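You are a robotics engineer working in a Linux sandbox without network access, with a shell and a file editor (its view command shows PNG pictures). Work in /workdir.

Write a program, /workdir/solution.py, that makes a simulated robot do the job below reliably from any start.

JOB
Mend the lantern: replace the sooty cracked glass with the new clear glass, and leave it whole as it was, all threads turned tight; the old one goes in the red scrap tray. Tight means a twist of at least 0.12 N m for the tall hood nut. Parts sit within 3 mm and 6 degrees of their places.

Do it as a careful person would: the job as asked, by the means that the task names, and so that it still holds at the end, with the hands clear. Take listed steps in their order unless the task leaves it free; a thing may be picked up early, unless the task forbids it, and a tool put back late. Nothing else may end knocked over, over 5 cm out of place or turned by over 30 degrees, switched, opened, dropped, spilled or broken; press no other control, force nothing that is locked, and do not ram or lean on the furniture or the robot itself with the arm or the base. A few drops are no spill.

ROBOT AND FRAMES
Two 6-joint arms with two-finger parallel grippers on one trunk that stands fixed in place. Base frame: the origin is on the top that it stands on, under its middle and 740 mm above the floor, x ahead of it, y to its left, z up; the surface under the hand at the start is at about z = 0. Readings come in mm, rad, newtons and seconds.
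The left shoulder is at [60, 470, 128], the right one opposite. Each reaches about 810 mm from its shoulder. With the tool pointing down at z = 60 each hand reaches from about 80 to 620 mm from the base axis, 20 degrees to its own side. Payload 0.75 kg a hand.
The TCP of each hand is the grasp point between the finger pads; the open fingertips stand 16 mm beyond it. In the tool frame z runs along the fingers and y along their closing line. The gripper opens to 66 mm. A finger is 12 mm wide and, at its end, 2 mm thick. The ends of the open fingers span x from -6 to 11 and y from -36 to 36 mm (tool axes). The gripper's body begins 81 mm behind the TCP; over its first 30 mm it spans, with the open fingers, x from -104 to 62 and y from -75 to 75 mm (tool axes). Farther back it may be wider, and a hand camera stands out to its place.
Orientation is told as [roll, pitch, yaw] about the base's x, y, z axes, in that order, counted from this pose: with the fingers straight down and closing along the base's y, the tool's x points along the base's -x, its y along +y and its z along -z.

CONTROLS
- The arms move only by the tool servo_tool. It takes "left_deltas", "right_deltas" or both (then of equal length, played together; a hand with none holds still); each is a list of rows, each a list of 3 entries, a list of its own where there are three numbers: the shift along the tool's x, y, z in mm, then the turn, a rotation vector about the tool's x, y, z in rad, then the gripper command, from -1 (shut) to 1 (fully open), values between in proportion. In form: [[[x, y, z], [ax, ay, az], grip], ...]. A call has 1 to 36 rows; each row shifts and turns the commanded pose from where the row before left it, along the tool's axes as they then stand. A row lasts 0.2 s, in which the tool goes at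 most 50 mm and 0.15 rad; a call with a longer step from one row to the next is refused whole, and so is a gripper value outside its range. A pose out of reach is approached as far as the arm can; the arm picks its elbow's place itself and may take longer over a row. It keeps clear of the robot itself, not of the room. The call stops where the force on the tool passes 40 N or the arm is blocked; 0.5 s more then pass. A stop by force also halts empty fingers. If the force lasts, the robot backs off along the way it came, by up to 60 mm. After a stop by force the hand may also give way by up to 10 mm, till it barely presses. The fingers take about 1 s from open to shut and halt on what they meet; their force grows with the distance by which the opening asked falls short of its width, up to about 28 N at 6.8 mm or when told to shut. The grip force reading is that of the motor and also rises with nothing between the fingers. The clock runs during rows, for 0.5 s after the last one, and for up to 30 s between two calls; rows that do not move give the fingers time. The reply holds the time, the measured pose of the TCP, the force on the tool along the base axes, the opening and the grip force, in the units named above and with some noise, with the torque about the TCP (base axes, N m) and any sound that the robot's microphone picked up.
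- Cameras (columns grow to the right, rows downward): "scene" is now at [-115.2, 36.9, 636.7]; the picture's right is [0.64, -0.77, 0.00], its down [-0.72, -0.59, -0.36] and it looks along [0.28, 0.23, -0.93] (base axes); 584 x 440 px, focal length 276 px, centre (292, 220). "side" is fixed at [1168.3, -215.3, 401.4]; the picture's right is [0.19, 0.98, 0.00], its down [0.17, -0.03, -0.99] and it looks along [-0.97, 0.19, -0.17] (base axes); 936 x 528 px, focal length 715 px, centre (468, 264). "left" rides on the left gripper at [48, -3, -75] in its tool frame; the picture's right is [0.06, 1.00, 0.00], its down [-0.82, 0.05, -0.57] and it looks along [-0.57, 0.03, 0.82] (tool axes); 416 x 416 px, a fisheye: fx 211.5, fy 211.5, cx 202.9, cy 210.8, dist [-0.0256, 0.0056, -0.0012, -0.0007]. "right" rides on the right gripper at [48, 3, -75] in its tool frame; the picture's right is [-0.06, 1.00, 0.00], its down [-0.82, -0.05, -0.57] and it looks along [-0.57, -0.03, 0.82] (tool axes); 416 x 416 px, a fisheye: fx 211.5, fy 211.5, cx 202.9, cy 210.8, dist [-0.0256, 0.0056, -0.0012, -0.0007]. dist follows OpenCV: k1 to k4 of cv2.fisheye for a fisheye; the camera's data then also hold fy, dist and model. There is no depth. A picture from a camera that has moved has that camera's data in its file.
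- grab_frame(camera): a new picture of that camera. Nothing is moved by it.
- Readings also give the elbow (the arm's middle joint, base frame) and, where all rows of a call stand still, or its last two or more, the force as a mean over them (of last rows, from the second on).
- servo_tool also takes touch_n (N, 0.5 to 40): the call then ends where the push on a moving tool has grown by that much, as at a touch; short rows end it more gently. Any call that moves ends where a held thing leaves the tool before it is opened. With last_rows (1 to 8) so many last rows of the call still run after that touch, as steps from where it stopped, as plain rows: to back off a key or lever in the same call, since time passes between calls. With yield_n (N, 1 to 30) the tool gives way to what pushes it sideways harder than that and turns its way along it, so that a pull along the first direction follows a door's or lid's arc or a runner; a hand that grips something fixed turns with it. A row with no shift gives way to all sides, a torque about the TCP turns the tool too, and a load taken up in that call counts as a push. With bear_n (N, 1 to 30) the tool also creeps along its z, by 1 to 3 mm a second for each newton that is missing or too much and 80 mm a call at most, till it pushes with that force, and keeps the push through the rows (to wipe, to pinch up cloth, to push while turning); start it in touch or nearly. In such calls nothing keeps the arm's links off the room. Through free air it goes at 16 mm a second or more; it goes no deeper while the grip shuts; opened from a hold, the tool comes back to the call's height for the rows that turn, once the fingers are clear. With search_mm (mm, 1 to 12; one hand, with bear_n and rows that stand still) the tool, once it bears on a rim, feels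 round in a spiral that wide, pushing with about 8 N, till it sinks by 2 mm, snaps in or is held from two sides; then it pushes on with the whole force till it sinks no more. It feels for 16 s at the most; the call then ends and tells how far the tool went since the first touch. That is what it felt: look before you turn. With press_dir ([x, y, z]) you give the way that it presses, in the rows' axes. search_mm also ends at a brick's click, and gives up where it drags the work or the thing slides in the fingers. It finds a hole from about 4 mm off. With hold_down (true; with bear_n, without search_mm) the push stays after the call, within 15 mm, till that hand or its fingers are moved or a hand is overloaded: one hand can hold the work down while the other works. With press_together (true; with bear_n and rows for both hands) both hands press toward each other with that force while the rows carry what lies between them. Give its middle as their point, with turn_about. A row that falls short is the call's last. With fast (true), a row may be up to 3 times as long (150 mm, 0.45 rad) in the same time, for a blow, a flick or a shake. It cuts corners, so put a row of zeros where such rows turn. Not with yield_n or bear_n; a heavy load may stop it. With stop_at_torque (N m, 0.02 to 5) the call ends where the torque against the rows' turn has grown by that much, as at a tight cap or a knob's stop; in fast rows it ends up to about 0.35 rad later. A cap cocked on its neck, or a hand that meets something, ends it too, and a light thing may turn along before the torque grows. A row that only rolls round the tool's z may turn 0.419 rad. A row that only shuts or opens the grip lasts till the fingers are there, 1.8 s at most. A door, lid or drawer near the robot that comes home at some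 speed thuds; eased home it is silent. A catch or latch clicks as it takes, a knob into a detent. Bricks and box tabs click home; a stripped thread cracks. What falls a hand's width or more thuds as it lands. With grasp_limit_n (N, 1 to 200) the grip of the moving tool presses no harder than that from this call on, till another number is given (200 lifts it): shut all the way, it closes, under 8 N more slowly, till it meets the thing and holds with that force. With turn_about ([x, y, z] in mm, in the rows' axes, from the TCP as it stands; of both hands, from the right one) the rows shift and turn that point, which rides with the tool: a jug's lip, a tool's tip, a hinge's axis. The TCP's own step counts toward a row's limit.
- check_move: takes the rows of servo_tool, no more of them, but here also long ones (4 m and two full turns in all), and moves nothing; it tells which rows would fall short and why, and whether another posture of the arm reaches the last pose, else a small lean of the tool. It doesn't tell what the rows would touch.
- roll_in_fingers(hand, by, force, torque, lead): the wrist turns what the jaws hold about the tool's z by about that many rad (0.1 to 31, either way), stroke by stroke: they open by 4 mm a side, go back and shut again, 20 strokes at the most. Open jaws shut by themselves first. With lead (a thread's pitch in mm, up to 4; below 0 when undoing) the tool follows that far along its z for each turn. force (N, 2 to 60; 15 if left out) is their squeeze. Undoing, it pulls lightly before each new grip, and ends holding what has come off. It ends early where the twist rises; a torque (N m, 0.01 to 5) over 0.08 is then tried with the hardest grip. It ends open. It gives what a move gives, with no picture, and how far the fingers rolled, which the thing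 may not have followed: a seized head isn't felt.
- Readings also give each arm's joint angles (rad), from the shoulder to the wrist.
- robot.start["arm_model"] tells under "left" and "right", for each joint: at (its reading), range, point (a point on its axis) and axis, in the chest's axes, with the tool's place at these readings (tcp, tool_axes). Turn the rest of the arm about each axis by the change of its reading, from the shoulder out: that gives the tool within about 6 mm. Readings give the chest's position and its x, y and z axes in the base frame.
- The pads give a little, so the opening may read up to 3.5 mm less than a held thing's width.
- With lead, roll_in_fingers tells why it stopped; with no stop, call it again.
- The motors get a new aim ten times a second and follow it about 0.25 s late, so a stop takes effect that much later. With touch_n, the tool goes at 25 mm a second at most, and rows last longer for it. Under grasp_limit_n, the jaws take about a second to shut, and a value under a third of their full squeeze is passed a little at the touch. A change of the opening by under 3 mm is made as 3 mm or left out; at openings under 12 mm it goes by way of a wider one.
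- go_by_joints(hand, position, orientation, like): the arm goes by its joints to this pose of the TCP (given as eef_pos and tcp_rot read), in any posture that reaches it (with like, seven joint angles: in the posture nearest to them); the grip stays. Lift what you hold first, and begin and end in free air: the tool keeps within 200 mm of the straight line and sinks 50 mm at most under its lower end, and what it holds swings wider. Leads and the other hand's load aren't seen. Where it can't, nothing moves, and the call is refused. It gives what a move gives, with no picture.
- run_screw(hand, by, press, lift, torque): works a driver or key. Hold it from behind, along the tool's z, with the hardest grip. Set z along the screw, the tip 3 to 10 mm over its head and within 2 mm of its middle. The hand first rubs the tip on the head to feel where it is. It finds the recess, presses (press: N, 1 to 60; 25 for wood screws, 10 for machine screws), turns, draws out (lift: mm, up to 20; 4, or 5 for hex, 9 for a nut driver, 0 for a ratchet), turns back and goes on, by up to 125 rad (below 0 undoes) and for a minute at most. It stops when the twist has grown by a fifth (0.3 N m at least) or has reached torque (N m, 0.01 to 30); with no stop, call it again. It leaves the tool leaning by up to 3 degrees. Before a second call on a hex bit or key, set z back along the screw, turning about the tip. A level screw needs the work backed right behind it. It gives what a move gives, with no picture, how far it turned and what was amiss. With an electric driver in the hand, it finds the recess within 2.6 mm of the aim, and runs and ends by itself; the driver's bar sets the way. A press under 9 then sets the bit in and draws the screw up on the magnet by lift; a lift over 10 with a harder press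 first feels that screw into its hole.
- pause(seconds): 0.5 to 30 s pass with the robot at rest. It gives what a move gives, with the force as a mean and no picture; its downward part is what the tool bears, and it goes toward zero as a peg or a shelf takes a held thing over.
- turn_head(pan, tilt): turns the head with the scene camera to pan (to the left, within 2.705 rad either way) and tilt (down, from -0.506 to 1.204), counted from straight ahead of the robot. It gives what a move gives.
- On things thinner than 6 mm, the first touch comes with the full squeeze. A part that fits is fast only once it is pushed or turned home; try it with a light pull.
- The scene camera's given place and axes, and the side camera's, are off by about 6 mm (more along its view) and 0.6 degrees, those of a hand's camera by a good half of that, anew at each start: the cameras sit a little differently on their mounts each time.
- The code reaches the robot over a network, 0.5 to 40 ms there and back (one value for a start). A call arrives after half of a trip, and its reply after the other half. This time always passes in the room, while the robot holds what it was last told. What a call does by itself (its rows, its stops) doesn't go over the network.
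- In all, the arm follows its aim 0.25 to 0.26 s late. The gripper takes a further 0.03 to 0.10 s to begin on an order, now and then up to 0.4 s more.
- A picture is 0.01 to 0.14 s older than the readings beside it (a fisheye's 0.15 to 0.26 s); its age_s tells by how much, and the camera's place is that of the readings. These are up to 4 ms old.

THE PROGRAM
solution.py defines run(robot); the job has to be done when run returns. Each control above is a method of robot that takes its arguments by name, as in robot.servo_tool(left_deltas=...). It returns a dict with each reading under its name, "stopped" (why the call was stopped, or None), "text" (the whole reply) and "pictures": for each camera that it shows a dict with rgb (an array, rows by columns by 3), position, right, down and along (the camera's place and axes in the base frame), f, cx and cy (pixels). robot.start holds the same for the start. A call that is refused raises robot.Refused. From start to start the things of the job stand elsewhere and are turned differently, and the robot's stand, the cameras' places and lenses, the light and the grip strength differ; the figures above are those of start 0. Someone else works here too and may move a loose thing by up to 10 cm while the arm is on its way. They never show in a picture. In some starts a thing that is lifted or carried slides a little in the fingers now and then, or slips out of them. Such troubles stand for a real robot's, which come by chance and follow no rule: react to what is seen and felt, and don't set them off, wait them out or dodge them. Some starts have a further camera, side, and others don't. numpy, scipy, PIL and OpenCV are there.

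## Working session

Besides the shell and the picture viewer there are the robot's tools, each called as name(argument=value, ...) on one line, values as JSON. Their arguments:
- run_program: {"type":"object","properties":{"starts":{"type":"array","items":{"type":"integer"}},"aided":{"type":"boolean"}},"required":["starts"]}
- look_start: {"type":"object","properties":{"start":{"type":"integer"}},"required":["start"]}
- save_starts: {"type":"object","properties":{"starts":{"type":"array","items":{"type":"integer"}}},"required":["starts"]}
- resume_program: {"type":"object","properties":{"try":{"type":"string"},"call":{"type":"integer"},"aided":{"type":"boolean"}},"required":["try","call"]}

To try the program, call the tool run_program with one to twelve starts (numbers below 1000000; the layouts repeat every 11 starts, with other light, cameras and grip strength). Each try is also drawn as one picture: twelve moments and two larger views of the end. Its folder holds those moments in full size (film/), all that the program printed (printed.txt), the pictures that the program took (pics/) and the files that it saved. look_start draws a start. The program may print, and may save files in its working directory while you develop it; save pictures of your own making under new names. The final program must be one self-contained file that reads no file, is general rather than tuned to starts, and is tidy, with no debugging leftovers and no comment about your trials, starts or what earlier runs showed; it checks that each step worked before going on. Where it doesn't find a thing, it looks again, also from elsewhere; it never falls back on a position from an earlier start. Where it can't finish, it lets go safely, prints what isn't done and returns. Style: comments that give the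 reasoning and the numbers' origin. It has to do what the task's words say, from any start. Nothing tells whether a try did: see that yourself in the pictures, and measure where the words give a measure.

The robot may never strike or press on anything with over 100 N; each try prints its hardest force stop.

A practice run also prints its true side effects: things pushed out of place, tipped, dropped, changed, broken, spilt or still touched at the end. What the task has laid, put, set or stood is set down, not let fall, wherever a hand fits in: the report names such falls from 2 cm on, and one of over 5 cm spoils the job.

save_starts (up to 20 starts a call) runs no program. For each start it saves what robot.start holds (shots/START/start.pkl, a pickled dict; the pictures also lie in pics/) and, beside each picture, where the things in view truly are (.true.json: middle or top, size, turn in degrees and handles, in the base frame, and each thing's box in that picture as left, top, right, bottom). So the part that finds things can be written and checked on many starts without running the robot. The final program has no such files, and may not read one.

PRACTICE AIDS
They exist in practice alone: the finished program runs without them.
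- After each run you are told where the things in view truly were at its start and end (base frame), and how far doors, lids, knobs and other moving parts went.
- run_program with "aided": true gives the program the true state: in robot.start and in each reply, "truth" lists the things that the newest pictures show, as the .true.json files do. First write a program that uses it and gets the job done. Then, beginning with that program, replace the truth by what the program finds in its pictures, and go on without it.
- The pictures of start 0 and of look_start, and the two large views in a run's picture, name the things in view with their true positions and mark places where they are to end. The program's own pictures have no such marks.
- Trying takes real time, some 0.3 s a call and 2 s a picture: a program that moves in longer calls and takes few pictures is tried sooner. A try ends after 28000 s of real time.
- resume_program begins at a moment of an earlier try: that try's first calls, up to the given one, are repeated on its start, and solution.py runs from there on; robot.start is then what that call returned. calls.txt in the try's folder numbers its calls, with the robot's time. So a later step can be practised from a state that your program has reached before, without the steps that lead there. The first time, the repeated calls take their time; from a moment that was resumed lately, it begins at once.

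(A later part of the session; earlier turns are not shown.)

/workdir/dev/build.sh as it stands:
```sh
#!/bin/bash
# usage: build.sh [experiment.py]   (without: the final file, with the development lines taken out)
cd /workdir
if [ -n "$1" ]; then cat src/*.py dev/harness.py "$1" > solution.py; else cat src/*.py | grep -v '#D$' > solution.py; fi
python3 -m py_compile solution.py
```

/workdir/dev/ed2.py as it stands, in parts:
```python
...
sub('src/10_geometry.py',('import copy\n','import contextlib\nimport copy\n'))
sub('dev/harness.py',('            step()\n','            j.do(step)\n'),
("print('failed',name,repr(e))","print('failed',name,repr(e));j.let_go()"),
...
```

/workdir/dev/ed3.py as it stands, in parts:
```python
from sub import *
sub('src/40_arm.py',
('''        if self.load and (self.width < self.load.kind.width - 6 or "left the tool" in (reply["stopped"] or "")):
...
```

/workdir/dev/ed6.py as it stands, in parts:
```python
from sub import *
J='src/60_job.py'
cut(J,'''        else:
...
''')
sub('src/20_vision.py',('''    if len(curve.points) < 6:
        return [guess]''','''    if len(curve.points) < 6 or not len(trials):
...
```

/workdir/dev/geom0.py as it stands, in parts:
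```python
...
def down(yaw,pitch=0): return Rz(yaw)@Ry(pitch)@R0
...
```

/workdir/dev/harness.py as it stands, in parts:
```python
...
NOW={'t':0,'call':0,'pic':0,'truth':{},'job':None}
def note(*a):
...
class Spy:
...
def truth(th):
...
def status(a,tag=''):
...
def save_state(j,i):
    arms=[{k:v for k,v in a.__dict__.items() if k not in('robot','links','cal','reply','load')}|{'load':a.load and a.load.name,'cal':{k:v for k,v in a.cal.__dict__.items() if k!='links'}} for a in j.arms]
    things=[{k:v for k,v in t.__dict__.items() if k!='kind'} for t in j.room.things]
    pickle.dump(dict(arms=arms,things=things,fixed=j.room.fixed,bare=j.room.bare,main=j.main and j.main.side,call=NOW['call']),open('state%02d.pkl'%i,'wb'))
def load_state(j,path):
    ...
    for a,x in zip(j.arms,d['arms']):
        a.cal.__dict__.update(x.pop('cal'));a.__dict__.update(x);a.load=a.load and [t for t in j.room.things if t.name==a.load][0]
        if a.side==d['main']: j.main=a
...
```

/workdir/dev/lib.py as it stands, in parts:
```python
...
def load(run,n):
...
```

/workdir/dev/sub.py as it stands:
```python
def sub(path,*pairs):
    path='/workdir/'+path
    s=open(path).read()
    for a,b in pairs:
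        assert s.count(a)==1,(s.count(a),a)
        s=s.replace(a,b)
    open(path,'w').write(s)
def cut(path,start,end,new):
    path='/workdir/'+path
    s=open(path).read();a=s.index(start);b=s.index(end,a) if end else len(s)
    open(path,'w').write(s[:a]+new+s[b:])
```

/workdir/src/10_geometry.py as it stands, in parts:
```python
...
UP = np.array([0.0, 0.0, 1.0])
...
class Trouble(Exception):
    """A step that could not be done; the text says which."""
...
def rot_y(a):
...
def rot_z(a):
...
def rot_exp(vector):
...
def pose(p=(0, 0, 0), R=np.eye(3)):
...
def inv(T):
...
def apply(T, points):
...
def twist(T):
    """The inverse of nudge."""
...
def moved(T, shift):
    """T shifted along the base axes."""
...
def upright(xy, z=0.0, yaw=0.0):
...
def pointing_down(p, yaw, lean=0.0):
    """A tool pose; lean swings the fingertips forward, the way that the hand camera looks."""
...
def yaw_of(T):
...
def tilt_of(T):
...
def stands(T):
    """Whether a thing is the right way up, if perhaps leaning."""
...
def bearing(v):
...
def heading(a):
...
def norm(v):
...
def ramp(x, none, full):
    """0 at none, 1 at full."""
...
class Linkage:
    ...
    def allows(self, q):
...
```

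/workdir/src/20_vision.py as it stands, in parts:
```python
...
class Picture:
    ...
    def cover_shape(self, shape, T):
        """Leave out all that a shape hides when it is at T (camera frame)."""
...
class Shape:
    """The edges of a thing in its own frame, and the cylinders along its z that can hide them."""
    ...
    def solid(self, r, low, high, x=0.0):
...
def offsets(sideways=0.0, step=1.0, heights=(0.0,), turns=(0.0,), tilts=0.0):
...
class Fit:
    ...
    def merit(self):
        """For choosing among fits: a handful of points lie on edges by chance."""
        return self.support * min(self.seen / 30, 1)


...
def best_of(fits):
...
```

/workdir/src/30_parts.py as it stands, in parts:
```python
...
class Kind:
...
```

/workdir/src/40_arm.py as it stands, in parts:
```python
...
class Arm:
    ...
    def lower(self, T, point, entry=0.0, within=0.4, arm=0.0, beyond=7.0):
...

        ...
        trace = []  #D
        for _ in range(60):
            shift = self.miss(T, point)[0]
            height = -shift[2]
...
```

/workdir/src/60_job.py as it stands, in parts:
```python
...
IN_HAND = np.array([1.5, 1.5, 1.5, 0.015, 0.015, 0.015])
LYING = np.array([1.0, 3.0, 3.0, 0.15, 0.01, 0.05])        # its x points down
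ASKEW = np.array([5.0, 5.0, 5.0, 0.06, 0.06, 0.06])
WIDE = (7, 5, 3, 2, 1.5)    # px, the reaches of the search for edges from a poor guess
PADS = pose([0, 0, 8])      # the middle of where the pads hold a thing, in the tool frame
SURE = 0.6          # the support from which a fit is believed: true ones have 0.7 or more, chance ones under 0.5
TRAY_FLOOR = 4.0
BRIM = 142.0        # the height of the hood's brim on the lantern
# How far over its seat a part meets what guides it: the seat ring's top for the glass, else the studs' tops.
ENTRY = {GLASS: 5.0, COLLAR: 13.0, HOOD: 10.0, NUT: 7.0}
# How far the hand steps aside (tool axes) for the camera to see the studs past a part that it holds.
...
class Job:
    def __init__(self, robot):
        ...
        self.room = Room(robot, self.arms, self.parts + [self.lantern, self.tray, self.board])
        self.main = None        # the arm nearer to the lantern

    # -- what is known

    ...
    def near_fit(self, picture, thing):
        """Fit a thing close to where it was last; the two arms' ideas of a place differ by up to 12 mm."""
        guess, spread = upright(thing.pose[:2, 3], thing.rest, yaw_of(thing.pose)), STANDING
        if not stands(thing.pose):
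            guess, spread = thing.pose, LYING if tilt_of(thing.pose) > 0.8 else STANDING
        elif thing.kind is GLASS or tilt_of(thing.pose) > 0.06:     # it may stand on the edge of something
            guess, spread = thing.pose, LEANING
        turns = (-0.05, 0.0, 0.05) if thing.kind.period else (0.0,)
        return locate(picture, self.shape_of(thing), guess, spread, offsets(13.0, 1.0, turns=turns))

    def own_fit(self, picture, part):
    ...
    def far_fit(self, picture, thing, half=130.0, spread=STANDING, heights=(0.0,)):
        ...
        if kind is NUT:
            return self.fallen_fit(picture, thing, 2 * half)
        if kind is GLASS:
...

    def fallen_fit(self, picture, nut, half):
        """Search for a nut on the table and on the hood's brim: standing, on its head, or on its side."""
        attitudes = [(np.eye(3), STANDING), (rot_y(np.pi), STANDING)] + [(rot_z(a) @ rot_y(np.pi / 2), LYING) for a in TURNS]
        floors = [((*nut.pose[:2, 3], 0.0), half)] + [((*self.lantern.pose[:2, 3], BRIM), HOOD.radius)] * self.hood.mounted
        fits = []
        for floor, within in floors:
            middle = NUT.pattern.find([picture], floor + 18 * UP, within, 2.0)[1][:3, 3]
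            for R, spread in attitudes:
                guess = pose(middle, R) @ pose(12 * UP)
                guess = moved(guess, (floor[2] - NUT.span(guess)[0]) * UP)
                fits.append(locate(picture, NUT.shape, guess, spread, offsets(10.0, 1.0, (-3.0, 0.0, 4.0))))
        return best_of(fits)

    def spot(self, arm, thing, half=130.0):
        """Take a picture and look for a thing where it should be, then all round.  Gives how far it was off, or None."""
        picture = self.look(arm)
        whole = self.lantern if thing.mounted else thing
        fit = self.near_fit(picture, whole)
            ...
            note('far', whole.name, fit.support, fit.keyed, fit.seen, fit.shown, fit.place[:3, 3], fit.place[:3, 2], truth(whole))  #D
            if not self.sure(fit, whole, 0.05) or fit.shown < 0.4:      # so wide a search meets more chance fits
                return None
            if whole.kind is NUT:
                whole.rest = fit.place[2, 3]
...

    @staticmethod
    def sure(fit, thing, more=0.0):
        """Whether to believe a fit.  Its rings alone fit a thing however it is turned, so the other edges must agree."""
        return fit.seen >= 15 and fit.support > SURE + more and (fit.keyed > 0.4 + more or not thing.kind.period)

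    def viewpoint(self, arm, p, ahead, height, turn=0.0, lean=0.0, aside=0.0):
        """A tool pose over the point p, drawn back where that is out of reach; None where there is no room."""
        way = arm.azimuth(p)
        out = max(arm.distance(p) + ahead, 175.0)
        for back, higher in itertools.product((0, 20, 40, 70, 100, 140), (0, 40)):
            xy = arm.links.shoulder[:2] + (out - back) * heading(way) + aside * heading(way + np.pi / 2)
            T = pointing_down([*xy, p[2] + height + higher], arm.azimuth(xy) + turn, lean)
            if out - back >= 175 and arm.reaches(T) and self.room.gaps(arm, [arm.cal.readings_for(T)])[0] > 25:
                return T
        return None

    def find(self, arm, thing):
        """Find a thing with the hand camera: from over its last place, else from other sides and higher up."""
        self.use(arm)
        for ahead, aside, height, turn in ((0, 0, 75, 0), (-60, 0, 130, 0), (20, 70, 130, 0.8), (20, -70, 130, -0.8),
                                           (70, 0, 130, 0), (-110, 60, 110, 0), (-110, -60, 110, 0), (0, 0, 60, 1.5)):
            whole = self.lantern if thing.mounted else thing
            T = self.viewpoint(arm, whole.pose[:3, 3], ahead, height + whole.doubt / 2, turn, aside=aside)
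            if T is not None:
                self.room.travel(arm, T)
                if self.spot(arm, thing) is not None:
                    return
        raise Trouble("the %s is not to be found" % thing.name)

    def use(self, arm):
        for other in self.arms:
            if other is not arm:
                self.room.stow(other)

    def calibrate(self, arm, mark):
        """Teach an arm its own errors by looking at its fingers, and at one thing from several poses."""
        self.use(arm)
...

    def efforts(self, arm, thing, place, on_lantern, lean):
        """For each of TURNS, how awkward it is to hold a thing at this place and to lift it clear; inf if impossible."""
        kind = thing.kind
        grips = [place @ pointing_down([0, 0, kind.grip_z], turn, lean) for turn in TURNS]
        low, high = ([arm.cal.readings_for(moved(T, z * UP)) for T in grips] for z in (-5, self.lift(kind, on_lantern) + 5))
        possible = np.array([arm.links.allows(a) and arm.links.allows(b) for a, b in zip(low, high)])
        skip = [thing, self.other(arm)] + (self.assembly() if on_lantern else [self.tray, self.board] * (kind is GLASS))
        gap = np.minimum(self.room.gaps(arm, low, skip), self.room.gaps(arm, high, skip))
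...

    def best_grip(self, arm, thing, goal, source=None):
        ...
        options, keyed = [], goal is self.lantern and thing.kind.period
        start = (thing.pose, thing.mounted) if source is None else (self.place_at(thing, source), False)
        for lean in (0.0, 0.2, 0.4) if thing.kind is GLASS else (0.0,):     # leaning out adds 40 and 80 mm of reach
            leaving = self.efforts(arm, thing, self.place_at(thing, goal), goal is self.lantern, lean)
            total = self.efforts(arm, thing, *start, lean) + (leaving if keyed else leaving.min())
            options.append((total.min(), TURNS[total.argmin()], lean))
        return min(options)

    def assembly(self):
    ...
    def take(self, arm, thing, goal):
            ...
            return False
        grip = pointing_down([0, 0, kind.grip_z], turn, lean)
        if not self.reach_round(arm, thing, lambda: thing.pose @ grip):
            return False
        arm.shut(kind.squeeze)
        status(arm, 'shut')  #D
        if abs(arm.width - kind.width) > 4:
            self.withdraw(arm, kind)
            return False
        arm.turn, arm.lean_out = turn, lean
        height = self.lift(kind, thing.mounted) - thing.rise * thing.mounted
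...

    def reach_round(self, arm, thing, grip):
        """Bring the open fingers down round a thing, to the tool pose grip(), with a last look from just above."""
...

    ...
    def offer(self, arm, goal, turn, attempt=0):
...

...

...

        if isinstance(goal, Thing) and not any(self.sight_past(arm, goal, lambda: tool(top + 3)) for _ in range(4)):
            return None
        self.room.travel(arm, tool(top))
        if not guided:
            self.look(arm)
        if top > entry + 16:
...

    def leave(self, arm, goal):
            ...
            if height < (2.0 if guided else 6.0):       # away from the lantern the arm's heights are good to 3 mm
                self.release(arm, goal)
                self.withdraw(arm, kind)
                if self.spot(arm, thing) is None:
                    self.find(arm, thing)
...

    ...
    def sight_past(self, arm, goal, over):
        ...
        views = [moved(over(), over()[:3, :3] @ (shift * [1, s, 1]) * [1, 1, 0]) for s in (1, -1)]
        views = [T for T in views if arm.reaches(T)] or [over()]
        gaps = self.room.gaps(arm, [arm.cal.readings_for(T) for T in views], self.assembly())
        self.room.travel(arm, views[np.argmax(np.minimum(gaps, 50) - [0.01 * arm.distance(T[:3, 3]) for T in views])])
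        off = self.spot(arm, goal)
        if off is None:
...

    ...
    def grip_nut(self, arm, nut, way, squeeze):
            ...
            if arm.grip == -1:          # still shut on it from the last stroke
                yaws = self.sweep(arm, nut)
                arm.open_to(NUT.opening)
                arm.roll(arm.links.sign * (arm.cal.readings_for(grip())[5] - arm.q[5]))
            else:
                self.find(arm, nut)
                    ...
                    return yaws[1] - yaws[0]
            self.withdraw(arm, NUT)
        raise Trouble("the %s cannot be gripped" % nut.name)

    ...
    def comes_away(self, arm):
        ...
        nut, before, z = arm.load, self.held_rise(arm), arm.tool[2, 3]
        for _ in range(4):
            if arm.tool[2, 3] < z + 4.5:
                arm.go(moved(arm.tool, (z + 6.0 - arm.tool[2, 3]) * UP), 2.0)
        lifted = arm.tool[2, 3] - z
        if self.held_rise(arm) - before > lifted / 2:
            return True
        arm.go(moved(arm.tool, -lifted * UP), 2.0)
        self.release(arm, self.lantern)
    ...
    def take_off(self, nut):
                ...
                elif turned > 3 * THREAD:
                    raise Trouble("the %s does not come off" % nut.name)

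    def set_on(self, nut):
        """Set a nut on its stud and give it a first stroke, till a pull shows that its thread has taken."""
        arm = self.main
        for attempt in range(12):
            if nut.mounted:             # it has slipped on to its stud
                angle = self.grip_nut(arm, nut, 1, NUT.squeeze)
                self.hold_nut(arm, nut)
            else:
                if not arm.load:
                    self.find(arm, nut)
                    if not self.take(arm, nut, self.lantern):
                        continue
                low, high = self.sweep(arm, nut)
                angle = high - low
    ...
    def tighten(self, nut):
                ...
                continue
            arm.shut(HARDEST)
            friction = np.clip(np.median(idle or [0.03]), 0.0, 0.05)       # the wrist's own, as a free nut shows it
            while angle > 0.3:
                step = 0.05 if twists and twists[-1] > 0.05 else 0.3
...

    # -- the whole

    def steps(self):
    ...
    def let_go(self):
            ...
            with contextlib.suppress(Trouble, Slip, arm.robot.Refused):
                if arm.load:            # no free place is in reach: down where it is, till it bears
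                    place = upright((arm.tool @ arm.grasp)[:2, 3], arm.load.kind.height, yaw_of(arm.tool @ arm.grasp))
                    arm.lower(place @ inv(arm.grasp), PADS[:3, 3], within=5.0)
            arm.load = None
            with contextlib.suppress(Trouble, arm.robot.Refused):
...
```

```bash
cd /workdir/dev; python3 - <<'E'
from sub import *
sub('src/20_vision.py',('''        """For choosing among fits: a handful of points lie on edges by chance."""
        return self.support * min(self.seen / 30, 1)''','''        """For choosing among fits: the few keyed edges count extra, and a handful of points lie on edges by chance."""
        return (self.support + self.keyed / 2) * min(self.seen / 30, 1)'''))
sub('src/40_arm.py',('''        for _ in range(60):
            shift = self.miss(T, point)[0]''','''        for _ in range(150):
            shift = self.miss(T, point)[0]'''))
J='src/60_job.py'
sub(J,
('''LYING = np.array([1.0, 3.0, 3.0, 0.15, 0.01, 0.05])        # its x points down
''','''LYING = np.array([1.0, 3.0, 3.0, 0.15, 0.01, 0.05])        # its x points down
FALLEN = np.array([3.0, 3.0, 3.0, 0.08, 0.08, 0.05])
'''),
('''PADS = pose([0, 0, 8])      # the middle of where the pads hold a thing, in the tool frame
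''','''PADS = pose([0, 0, 8])      # the middle of where the pads hold a thing, in the tool frame
TIPS = pose([3.5, 0, 9])    # the same for a leaning hand; no corner of a finger is over 11.5 mm from it
# The leans with which a fallen nut is taken and set down.  The outermost two are a quarter turn apart, and
# keep the gripper's body 18 mm over the table.
SWINGS = ((-0.65, 0.92), (0.92, -0.65), (0.0, 0.0), (-0.65, -0.65), (0.45, 0.45), (0.92, 0.92))
'''),
('''        self.main = None        # the arm nearer to the lantern
''','''        self.main = None        # the arm nearer to the lantern
        self.glimpse = None     # where the last search saw something like what it sought, without being sure
'''),
('''        guess, spread = upright(thing.pose[:2, 3], thing.rest, yaw_of(thing.pose)), STANDING
        if not stands(thing.pose):
            guess, spread = thing.pose, LYING if tilt_of(thing.pose) > 0.8 else STANDING
        elif thing.kind is GLASS or tilt_of(thing.pose) > 0.06:     # it may stand on the edge of something
            guess, spread = thing.pose, LEANING
        turns = (-0.05, 0.0, 0.05) if thing.kind.period else (0.0,)
        return locate(picture, self.shape_of(thing), guess, spread, offsets(13.0, 1.0, turns=turns))
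''','''        guess, spread, heights = upright(thing.pose[:2, 3], thing.rest, yaw_of(thing.pose)), STANDING, (0.0,)
        if not stands(thing.pose) or abs(picture.pose[2, 2]) < 0.5:     # a hand that leans far is less sure of heights
            guess, spread, heights = thing.pose, FALLEN, np.arange(-6.0, 7.0, 1.5)
        elif thing.kind is GLASS or tilt_of(thing.pose) > 0.06:         # it may stand on the edge of something
            guess, spread = thing.pose, LEANING
        turns = (-0.05, 0.0, 0.05) if thing.kind.period else (0.0,)
        return locate(picture, self.shape_of(thing), guess, spread, offsets(13.0, 1.0, heights, turns))
'''),
('''                fits.append(locate(picture, NUT.shape, guess, spread, offsets(10.0, 1.0, (-3.0, 0.0, 4.0))))
        return best_of(fits)
''','''                fits.append(locate(picture, NUT.shape, guess, spread, offsets(10.0, 1.0, (-3.0, 0.0, 4.0))))
        return max(fits, key=lambda fit: fit.merit * fit.shown)
'''),
('''            if not self.sure(fit, whole, 0.05) or fit.shown < 0.4:      # so wide a search meets more chance fits
                return None
''','''            # So wide a search meets more chance fits, and half a nut fits in many ways.
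            if not self.sure(fit, whole) or fit.support < SURE + 0.05 or fit.shown < (0.8 if whole.kind is NUT else 0.4):
                self.glimpse = fit.place[:3, 3] if fit.support > 0.45 else None
                return None
'''),
('''    def sure(fit, thing, more=0.0):
        """Whether to believe a fit.  Its rings alone fit a thing however it is turned, so the other edges must agree."""
        return fit.seen >= 15 and fit.support > SURE + more and (fit.keyed > 0.4 + more or not thing.kind.period)
''','''    def sure(fit, thing):
        """Whether to believe a fit.  Its rings alone fit a thing however it is turned, so the other edges must agree."""
        return fit.seen >= 15 and fit.support > SURE and (fit.keyed > 0.38 or not thing.kind.period)
'''))
cut(J,'    def find(self, arm, thing):','    def use(self, arm):','''    def find(self, arm, thing):
        """Find a thing with the hand camera: from over its last place, else from other sides and higher up."""
        def shows_from(T):
            self.glimpse = None
            if T is not None:
                self.room.travel(arm, T)
            return T is not None and self.spot(arm, thing, 90.0 + height) is not None

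        self.use(arm)
        whole = self.lantern if thing.mounted else thing
        for ahead, aside, height, turn in ((0, 0, 75, 0), (-60, 0, 130, 0), (20, 70, 130, 0.8), (20, -70, 130, -0.8),
                                           (70, 0, 130, 0), (-110, 60, 110, 0), (-110, -60, 110, 0), (0, 0, 60, 1.5),
                                           (90, 120, 190, 0), (90, -120, 190, 0), (-150, 0, 190, 0)):
            if shows_from(self.viewpoint(arm, whole.pose[:3, 3], ahead, height + whole.doubt / 2, turn, aside=aside)):
                return
            if self.glimpse is not None and shows_from(self.viewpoint(arm, self.glimpse, -25, 90, -turn)):
                return
        raise Trouble("the %s is not to be found" % thing.name)

''')
sub(J,
('''        for back, higher in itertools.product((0, 20, 40, 70, 100, 140), (0, 40)):''','''        for higher, back in sorted(itertools.product((0, 40, 90, 150), (0, 20, 40, 70, 100, 140)), key=sum):'''),
('''    def efforts(self, arm, thing, place, on_lantern, lean):
        """For each of TURNS, how awkward it is to hold a thing at this place and to lift it clear; inf if impossible."""
        kind = thing.kind
        grips = [place @ pointing_down([0, 0, kind.grip_z], turn, lean) for turn in TURNS]
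        low, high = ([arm.cal.readings_for(moved(T, z * UP)) for T in grips] for z in (-5, self.lift(kind, on_lantern) + 5))
        possible = np.array([arm.links.allows(a) and arm.links.allows(b) for a, b in zip(low, high)])
''','''    def efforts(self, arm, thing, place, on_lantern, lean, spare=0.0):
        """For each of TURNS, how awkward it is to hold a thing at this place and to lift it clear; inf if impossible.

        spare is the reach that has to be left over.
        """
        kind = thing.kind
        grips = [place @ pointing_down([0, 0, kind.grip_z], turn, lean) for turn in TURNS]
        top, out = self.lift(kind, on_lantern) + 5, spare * heading(arm.azimuth(place[:3, 3]))
        low, high = ([arm.cal.readings_for(moved(T, z * UP)) for T in grips] for z in (-5, top))
        possible = np.array([arm.links.allows(a) and arm.links.allows(b) and arm.reaches(moved(T, [*out, top]))
                             for a, b, T in zip(low, high, grips)])
'''),
('''        start = (thing.pose, thing.mounted) if source is None else (self.place_at(thing, source), False)
        for lean in (0.0, 0.2, 0.4) if thing.kind is GLASS else (0.0,):     # leaning out adds 40 and 80 mm of reach
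            leaving = self.efforts(arm, thing, self.place_at(thing, goal), goal is self.lantern, lean)
            total = self.efforts(arm, thing, *start, lean) + (leaving if keyed else leaving.min())
''','''        start = (thing.pose, thing.mounted) if source is None else (self.place_at(thing, source), False)
        spare = 18.0 * (thing.kind is GLASS)        # a glass may change hands, and each arm has its own idea of a place
        for lean in (0.0, 0.2, 0.4) if thing.kind is GLASS else (0.0,):     # leaning out adds 40 and 80 mm of reach
            leaving = self.efforts(arm, thing, self.place_at(thing, goal), goal is self.lantern, lean, spare)
            total = self.efforts(arm, thing, *start, lean, spare * (source is not None))
            total += leaving if keyed else leaving.min()
'''),
('''        grip = pointing_down([0, 0, kind.grip_z], turn, lean)
        if not self.reach_round(arm, thing, lambda: thing.pose @ grip):
            return False
        arm.shut(kind.squeeze)
        status(arm, 'shut')  #D
        if abs(arm.width - kind.width) > 4:
            self.withdraw(arm, kind)
''','''        grip = pointing_down([0, 0, kind.grip_z], turn, lean)
        arm.open_to(kind.opening)
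        if not self.reach_round(arm, thing, lambda: thing.pose @ grip):
            return False
        arm.shut(kind.squeeze)
        status(arm, 'shut')  #D
        if abs(arm.width - kind.width) > 4:
            self.withdraw(arm, thing)
'''))
cut(J,'    def reach_round(self, arm, thing, grip):','    @staticmethod\n    def hold(arm, thing):','''    @staticmethod
    def clear_of(thing, T, by=12.0):
        """The tool pose T drawn up along a thing till the fingertips are this far over it, and over the studs beside it."""
        top = max(thing.kind.span(thing.pose)[1], TANK.height * thing.mounted)
        axis = thing.pose[:3, 2] if stands(thing.pose) else UP
        return moved(T, axis * max(top + by - apply(T, (0, 0, 16))[2], 0))

    def reach_round(self, arm, thing, grip):
        """Bring the open fingers down round a thing, to the tool pose grip(), with a last look from just above."""
        planned = grip()
        self.room.travel(arm, self.clear_of(thing, planned))
        off = self.spot(arm, thing)
        if off is None or off > 8 or norm(twist(inv(planned) @ grip())[3:]) > 0.25:
            return False
        arm.settle(self.clear_of(thing, grip()), within=1.0, heights=4.0)
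        # First till the fingertips are 10 mm down its side: should they land on it, they press with 20 N at the most.
        for T in (self.clear_of(thing, grip(), -10.0), grip()):
            if arm.go(T, 6.0) or arm.tool[2, 3] - T[2, 3] > 6:
                self.withdraw(arm, thing)
                return False
        arm.settle(grip(), PADS[:3, 3], 0.6)
        return True

    def withdraw(self, arm, thing):
        """Open, and go up till the fingertips are over what they held."""
        if arm.grip == -1:
            arm.open_to(max(thing.kind.opening, arm.width + 11))
        arm.go(self.clear_of(thing, arm.tool, 14.0), 6.0)

''')
sub(J,
('''        if isinstance(goal, Thing) and not any(self.sight_past(arm, goal, lambda: tool(top + 3)) for _ in range(4)):
            return None
''','''        if isinstance(goal, Thing) and not any(self.sight_past(arm, goal, lambda: tool(top + 3)) for _ in range(4)):
            return None
        if not (arm.reaches(tool(top)) and arm.reaches(tool(0.0))):
            return None
'''),
('''                self.release(arm, goal)
                self.withdraw(arm, kind)
''','''                self.release(arm, goal)
                self.withdraw(arm, thing)
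'''),
('''        views = [T for T in views if arm.reaches(T)] or [over()]
''','''        views = [T for T in views if arm.reaches(T)] or [over()]
        if not arm.reaches(views[0]):
            return False
'''),
('''                yaws = self.sweep(arm, nut)
                if not self.reach_round(arm, nut, grip):''','''                arm.open_to(NUT.opening)
                yaws = self.sweep(arm, nut)
                if not self.reach_round(arm, nut, grip):'''),
('''            self.withdraw(arm, NUT)
        raise Trouble("the %s cannot be gripped" % nut.name)''','''            self.withdraw(arm, nut)
        raise Trouble("the %s cannot be gripped" % nut.name)'''),
('''        for _ in range(4):
            if arm.tool[2, 3] < z + 4.5:
                arm.go(moved(arm.tool, (z + 6.0 - arm.tool[2, 3]) * UP), 2.0)
        lifted = arm.tool[2, 3] - z
        if self.held_rise(arm) - before > lifted / 2:
            return True
''','''        for height in (6.0, 11.0):      # the longer pull only if the short one leaves a doubt
            for _ in range(4):
                if arm.tool[2, 3] < z + height - 1.5:
                    arm.go(moved(arm.tool, (z + height - arm.tool[2, 3]) * UP), 2.0)
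            lifted = arm.tool[2, 3] - z
            share = (self.held_rise(arm) - before) / max(lifted, 3.0)
            if not 0.3 < share < 0.8:
                break
        if share > 0.6:
            return True
'''),
('''                    raise Trouble("the %s does not come off" % nut.name)
''','''                    raise Trouble("the %s does not come off" % nut.name)
        self.rescue(nut)
'''),
('''        for attempt in range(12):
            if nut.mounted:             # it has slipped on to its stud''','''        for attempt in range(12):
            if not arm.load:
                self.find(arm, nut)
                self.rescue(nut)
            if nut.mounted:             # it has slipped on to its stud'''),
('''                if not arm.load:
                    self.find(arm, nut)
                    if not self.take(arm, nut, self.lantern):
                        continue
''','''                if not arm.load and not self.take(arm, nut, self.lantern):
                    continue
'''),
('''            arm.shut(HARDEST)
''','''            arm.shut(HARDEST)
            arm.go(moved(arm.tool, -4.0 * UP), 2.0)     # some 8 N down, so that the lantern holds on to the table
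'''),
('''                    self.withdraw(arm, NUT)
                    self.find(arm, nut)''','''                    self.withdraw(arm, nut)
                    self.find(arm, nut)'''),
('''                if arm.load:            # no free place is in reach: down where it is, till it bears
                    place = upright((arm.tool @ arm.grasp)[:2, 3], arm.load.kind.height, yaw_of(arm.tool @ arm.grasp))
                    arm.lower(place @ inv(arm.grasp), PADS[:3, 3], within=5.0)
''','''                if arm.load:            # no free place is in reach: down where it is, till it bears
                    drop = arm.load.kind.span(arm.tool @ arm.grasp)[0]
                    arm.lower(moved(arm.tool, -drop * UP), PADS[:3, 3], within=5.0)
'''),
('''    # -- the whole
''','''    # -- a nut that has fallen

    @staticmethod
    def loose_grip(place, turn, lean):
        """The tool pose that grips a nut anywhere.  For one on its side, the turn counts from its axis."""
        lying = tilt_of(place) > 0.8
        handle = apply(place, (0, 0, -15.0 if lying and abs(np.sin(turn)) > 0.5 else -6.0))     # end to end, or by its head
        handle[2] = max(handle[2], NUT.span(place)[0] + 11.5)
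        return pointing_down(handle, turn + bearing(place[:3, 2]) * lying, lean) @ inv(TIPS)

    def strain(self, arm, nut, T):
        """How awkward it is to have the tool at T and to lift it from there; inf if impossible."""
        joints = [arm.cal.readings_for(moved(T, z * UP)) for z in (3.0, 45.0)]
        if not all(arm.links.allows(q) for q in joints):
            return np.inf
        gap = self.room.gaps(arm, joints, [nut]).min()
        return abs(joints[0][5]) / 2 + 6 * ramp(gap, 30, 2) if gap > 2 else np.inf

    def best_swing(self, arm, nut, place):
        """The least effort to get a nut at this place nearer to upright, and the turn and the two leans for it."""
        options = []
        for turn, (lean, after) in itertools.product(TURNS[::6] if tilt_of(place) > 0.8 else TURNS[::2], SWINGS):
            T = self.loose_grip(place, turn, lean)
            gain = (self.loose_grip(place, turn, after) @ inv(T) @ place)[2, 2] - place[2, 2]
            if gain > -0.5:     # a hand that leans forward has its camera low, and sees the nut less well
                options.append((self.strain(arm, nut, T) + 5 * (1 - gain) + 1.5 * max(lean, 0), turn, lean, after))
        return min(options)

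    @staticmethod
    def laid(arm, xy, yaw, lean):
        """The pose in which the nut in the hand rests on the table, with the tool at about this yaw and lean."""
        R = (pointing_down((0, 0, 0), yaw, lean) @ arm.grasp)[:3, :3]
        axis = UP * R[2, 2] if abs(R[2, 2]) > 0.7 else R[:, 2] * [1, 1, 0]
        place = pose([*xy, 0], rot_exp(np.cross(R[:, 2], axis / norm(axis))) @ R)
        return moved(place, -NUT.span(place)[0] * UP)

    def lay_down(self, arm, lean):
        """Set the nut in the hand down with this lean, at a place and heading from which it is easy to take again."""
        nut, options = arm.load, []
        for i, xy in zip(range(15), self.room.free_places(nut, [arm], arm.tool[:3, 3])):
            for yaw in TURNS[::2]:
                place = self.laid(arm, xy, yaw, lean)
                effort = self.strain(arm, nut, place @ inv(arm.grasp))
                if effort < np.inf:
                    options.append((effort + (0 if stands(place) else self.best_swing(arm, nut, place)[0]), i, yaw, xy))
            if options and min(options)[0] < 2.5:
                break
        if not options:
            raise Trouble("there is no room for the %s" % nut.name)
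        _, _, yaw, xy = min(options)
        self.room.travel(arm, moved(self.laid(arm, xy, yaw, lean) @ inv(arm.grasp), 20 * UP))
        self.look(arm)
        height = arm.lower(self.laid(arm, xy, yaw, lean) @ inv(arm.grasp), TIPS[:3, 3], within=2.0)
        status(arm, 'laid %.1f' % height)  #D
        self.release(arm, xy)
        nut.doubt = 12.0        # it may roll or topple
        self.withdraw(arm, nut)

    def rescue(self, nut):
        """See to it that a loose nut stands on the table where the hand can take it; a quarter turn at a time rights it."""
        arm = self.main
        for _ in range(8):
            if nut.mounted or (stands(nut.pose) and nut.pose[2, 3] < BRIM
                               and self.efforts(arm, nut, nut.pose, False, 0.0).min() < np.inf):
                return
            arm.open_to(NUT.height + 12)
            effort, turn, lean, after = self.best_swing(arm, nut, nut.pose)
            note('rescue', nut.name, nut.pose[:3, 3], nut.pose[:3, 2], effort, turn, lean, after, truth(nut))  #D
            if effort < np.inf and self.reach_round(arm, nut, lambda: self.loose_grip(nut.pose, turn, lean)):
                arm.shut(NUT.squeeze)
                status(arm, 'shut')  #D
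                if NUT.width - 4 < arm.width < NUT.height + 4:
                    self.hold_nut(arm, nut)
                    arm.go(moved(arm.tool, 25 * UP), 4.0)
                    self.look(arm)
                    self.lay_down(arm, after)
                else:
                    self.withdraw(arm, nut)
            self.find(arm, nut)
        raise Trouble("the fallen %s cannot be stood up" % nut.name)

    # -- the whole
'''))
sub('dev/harness.py',("things=[{k:v for k,v in t.__dict__.items() if k!='kind'} for t in j.room.things]","things=[{k:v for k,v in t.__dict__.items() if k not in('kind','shape')} for t in j.room.things]"),
("'cal':{k:v for k,v in a.cal.__dict__.items() if k!='links'}}","'cal':{k:v for k,v in a.cal.__dict__.items() if k not in('links','fingers')}}"),
("        a.cal.__dict__.update(x.pop('cal'));a.__dict__.update(x);a.load=a.load and","        a.cal.__dict__.update(x.pop('cal'));a.cal.fingers=None;a.__dict__.update(x);a.load=a.load and"))
E
cat e8.py; grep -n "withdraw(" ../src/60_job.py
```

```text
def run(robot):
    raw=robot
    _rr=Arm.run_rows
    def rr(self,rows,**o):
        out=_rr(self,rows,**o)
        L=raw.grab_frame(camera='right');NOW['call']+=1
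        note('probe',self.tool[:3,3],self.force,self.width,[(t['centre'],t['tilt']) for t in L.get('truth',[]) if 'nut' in t['name']])
        if NOW['call']>775: raise SystemError
        return out
    Arm.run_rows=rr
    j=NOW['job']=Job(Spy(robot));load_state(j,'/workdir/runs/017_start39/state10.pkl')
    try: j.set_on(j.nuts[0])
    except SystemError: pass
376:            self.withdraw(arm, thing)
403:                self.withdraw(arm, thing)
408:    def withdraw(self, arm, thing):
466:                self.withdraw(arm, thing)
594:            self.withdraw(arm, nut)
705:                    self.withdraw(arm, nut)
771:        self.withdraw(arm, nut)
792:                    self.withdraw(arm, nut)
```

```bash
cd /workdir/dev; python3 - <<'E'
from sub import *
J='src/60_job.py'
cut(J,'    def fallen_fit(self, picture, nut, half):','    def spot(self','''    def fallen_fit(self, picture, nut, half):
        """Search the table and the hood's brim for brass, and fit a nut to it: standing, on its head, or on its side."""
        attitudes = [(np.eye(3), STANDING), (rot_y(np.pi), STANDING)] + [(rot_z(a) @ rot_y(np.pi / 2), LYING) for a in TURNS]
        floors = [((*nut.pose[:2, 3], 0.0), half)] + [((*self.lantern.pose[:2, 3], BRIM), HOOD.radius)] * self.hood.mounted
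        fits = []
        for _ in range(3):
            finds = [(floor[2], *NUT.pattern.find([picture], floor + 18 * UP, within, 2.0)) for floor, within in floors]
            finds = [find for find in finds if find[1] > 0.15 or not fits]
            for (floor, _, middle), (R, spread) in itertools.product(finds, attitudes):
                guess = middle @ pose(R=R) @ pose(12 * UP)
                guess = moved(guess, (floor - NUT.span(guess)[0]) * UP)
                fits.append(locate(picture, NUT.shape, guess, spread, offsets(10.0, 1.0, (-3.0, 0.0, 4.0))))
            for _, _, middle in finds:      # other things are yellow too, so the next best patch is tried as well
                picture.cover_shape(Shape().solid(16.0, -15.0, 15.0), inv(picture.pose) @ middle)
        return max(fits, key=lambda fit: fit.merit * fit.shown)

''')
sub(J,('return self.fallen_fit(picture, thing, 2 * half)','return self.fallen_fit(picture, thing, half)'),
('''        def shows_from(T):
            self.glimpse = None
            if T is not None:
                self.room.travel(arm, T)
            return T is not None and self.spot(arm, thing, 90.0 + height) is not None
''','''        def shows_from(T, half):
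            self.glimpse = None
            if T is not None:
                self.room.travel(arm, T)
            return T is not None and self.spot(arm, thing, half) is not None
'''),
('''            if shows_from(self.viewpoint(arm, whole.pose[:3, 3], ahead, height + whole.doubt / 2, turn, aside=aside)):
                return
            if self.glimpse is not None and shows_from(self.viewpoint(arm, self.glimpse, -25, 90, -turn)):
''','''            half = 65.0 + height        # the higher the view, the wider the search
            if shows_from(self.viewpoint(arm, whole.pose[:3, 3], ahead, height + whole.doubt / 2, turn, aside=aside), half):
                return
            if self.glimpse is not None and shows_from(self.viewpoint(arm, self.glimpse, -25, 90, -turn), half):
'''))
E
cat g8.py | head -30
cat > e9.py <<'E'
def run(robot):
    j=NOW['job']=Job(Spy(robot));load_state(j,'/workdir/runs/017_start39/state10.pkl')
    try:
        j.do(lambda:j.set_on(j.nuts[0]));note('ON')
        j.do(lambda:j.tighten(j.nuts[0]))
    except Exception as e:
        note(traceback.format_exc());print('failed',repr(e))
E
./build.sh dev/e9.py
```

```text
from t17 import *
import time
j=job('017_33',7)
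for r,ns,k in (('017_33',range(99,107),1),('017_39',range(116,121),0),('017_42',range(34,41),1),('017_42',[21],0),('017_33',[20],0)):
  for n in ns:
    p=load(r,n)
    for th in j.room.things: th.pose,th.mounted,th.rise,th.rest=p.d['things'][th.name]
    nut=j.nuts[k]
    t0=time.time();f=j.far_fit(p,nut);c=apply(f.place,(0,0,-15))
    t=min(tr(p,'nut') or [dict(centre=[0,0,0],tilt=-1)],key=lambda t:norm(c-t['centre']))
    print(r,n,'tilt %d/%.1f'%(t['tilt'],np.degrees(np.arccos(f.place[2,2]))),'sup %.2f %d %.2f'%(f.support,f.seen,f.shown),(c-t['centre']).round(1),f.place[:3,2],'dist %.0f'%norm(f.pose[:3,3]),'%.1fs'%(time.time()-t0),flush=True)
```

```bash
cd /workdir/dev; python3 g8.py
```

```text
017_33 99 tilt 90/89.9 sup 0.71 99 1.00 [ 2.9 -1.6 -0.6] [-0.65  0.76  0.  ] dist 188 6.0s
017_33 100 tilt 90/89.8 sup 0.85 98 1.00 [ 2.7 -0.2  2.5] [-0.65  0.76  0.  ] dist 252 11.7s
017_33 101 tilt 90/89.3 sup 0.83 103 1.00 [ 2.8 -1.6 -0.7] [-0.65  0.76  0.01] dist 244 7.2s
017_33 102 tilt 90/89.5 sup 0.89 101 1.00 [ 3.1 -1.9 -1.7] [-0.64  0.77  0.01] dist 243 17.1s
017_33 103 tilt 90/88.9 sup 0.82 103 1.00 [ 2.9 -1.7  0.7] [-0.65  0.76  0.02] dist 243 5.9s
017_33 104 tilt 90/90.0 sup 0.28 75 0.77 [16.9 61.3  1. ] [0.23 0.97 0.  ] dist 232 8.9s
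017_33 105 tilt 90/90.5 sup 0.60 82 0.81 [-69.7  78.8   5. ] [-1.   -0.07 -0.01] dist 283 17.4s
017_33 106 tilt 90/89.7 sup 0.84 94 1.00 [ 2.5 -1.5 -0.9] [-0.65  0.76  0.01] dist 174 9.4s
017_39 116 tilt 180/179.8 sup 0.81 101 1.00 [ 0.7 -2.2 -6.1] [-0.  0. -1.] dist 214 6.8s
017_39 117 tilt 180/179.8 sup 0.82 102 1.00 [ 0.6 -2.  -4.5] [-0. -0. -1.] dist 284 7.3s
017_39 118 tilt 180/179.7 sup 0.79 101 1.00 [ 1.4 -3.9 -4.3] [-0. -0. -1.] dist 251 7.7s
017_39 119 tilt 180/179.5 sup 0.73 101 1.00 [ 2.8 -3.3  0.7] [-0.01 -0.   -1.  ] dist 246 7.2s
017_39 120 tilt 180/0.0 sup 0.50 74 1.00 [ 2.  -3.8 -3.8] [0. 0. 1.] dist 208 8.1s
017_42 34 tilt 0/90.2 sup 0.51 88 0.88 [  -2.4   -3.7 -148.9] [ 0.95  0.32 -0.  ] dist 251 11.1s
017_42 35 tilt 0/89.6 sup 0.44 94 0.93 [ 8.9 -4.4 -7.8] [ 0.72 -0.69  0.01] dist 166 15.7s
017_42 36 tilt 0/89.0 sup 0.50 70 0.69 [ 30.2 -48.4  -7.8] [-1.   -0.01  0.02] dist 137 16.5s
017_42 37 tilt 0/0.0 sup 1.00 49 1.00 [-6.3  2.2  1.7] [-0. -0.  1.] dist 119 13.5s
017_42 38 tilt 0/0.3 sup 0.84 75 1.00 [-6.4  1.9  0.6] [ 0.01 -0.    1.  ] dist 125 14.2s
017_42 39 tilt 0/89.9 sup 0.37 73 0.71 [  30.5   82.6 -149.1] [ 0.98 -0.22  0.  ] dist 250 9.9s
017_42 40 tilt 0/89.4 sup 0.49 65 0.63 [-88.9 -77.2   0.2] [ 0.99 -0.14  0.01] dist 232 14.5s
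017_42 21 tilt 0/90.0 sup 0.52 65 0.64 [ 25.8 -22.   -4.1] [-0.79 -0.61  0.  ] dist 204 6.9s
017_33 20 tilt 0/0.2 sup 0.93 76 1.00 [ 2.1 -1.8 -2.1] [0. 0. 1.] dist 172 9.9s
```

resume_program(try="017_start39", call=743, aided=true)

```text
start 39: the program ran to its end; ended at 1743 s after 406 calls; force stops 1, the hardest at 47 N; side effects: none; picture: runs/019_start39/film.png
truly, at the start (base frame, mm): lantern tank middle [55.0, -135.0, 75.0], turned -87.0 degrees; new clear glass middle [58.0, -331.0, 43.0], turned 44.0 degrees; green hood middle [56.0, -135.0, 154.0], turned -87.0 degrees; tall hood nut middle [53.0, -83.0, 157.0], turned -87.0 degrees; tall hood nut middle [59.0, -187.0, 157.0], turned -87.0 degrees; sooty cracked glass middle [56.0, -135.0, 101.0], turned -87.0 degrees; scrap top [90.0, 280.0, 4.0], turned -65.0 degrees; red scrap tray middle [90.0, 280.0, 13.0], turned -65.0 degrees; spare glass board middle [57.0, -289.0, 4.0], turned -95.0 degrees
truly, at the end (base frame, mm): lantern tank middle [59.0, -119.0, 75.0], turned -81.0 degrees; new clear glass middle [61.0, -119.0, 101.0], turned 53.0 degrees; green hood middle [61.0, -118.0, 154.0], turned -81.0 degrees; tall hood nut middle [335.0, -412.0, 15.0], turned -33.0 degrees; tall hood nut middle [69.0, -170.0, 157.0], turned -42.0 degrees; sooty cracked glass middle [90.0, 277.0, 39.0], turned -81.0 degrees; scrap top [90.0, 280.0, 4.0], turned -65.0 degrees; spare glass board middle [57.0, -289.0, 4.0], turned -95.0 degrees; lantern leaflet middle [319.0, -63.0, 133.0], turned -87.0 degrees; red scrap tray middle [90.0, 280.0, 13.0], turned -65.0 degrees
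```

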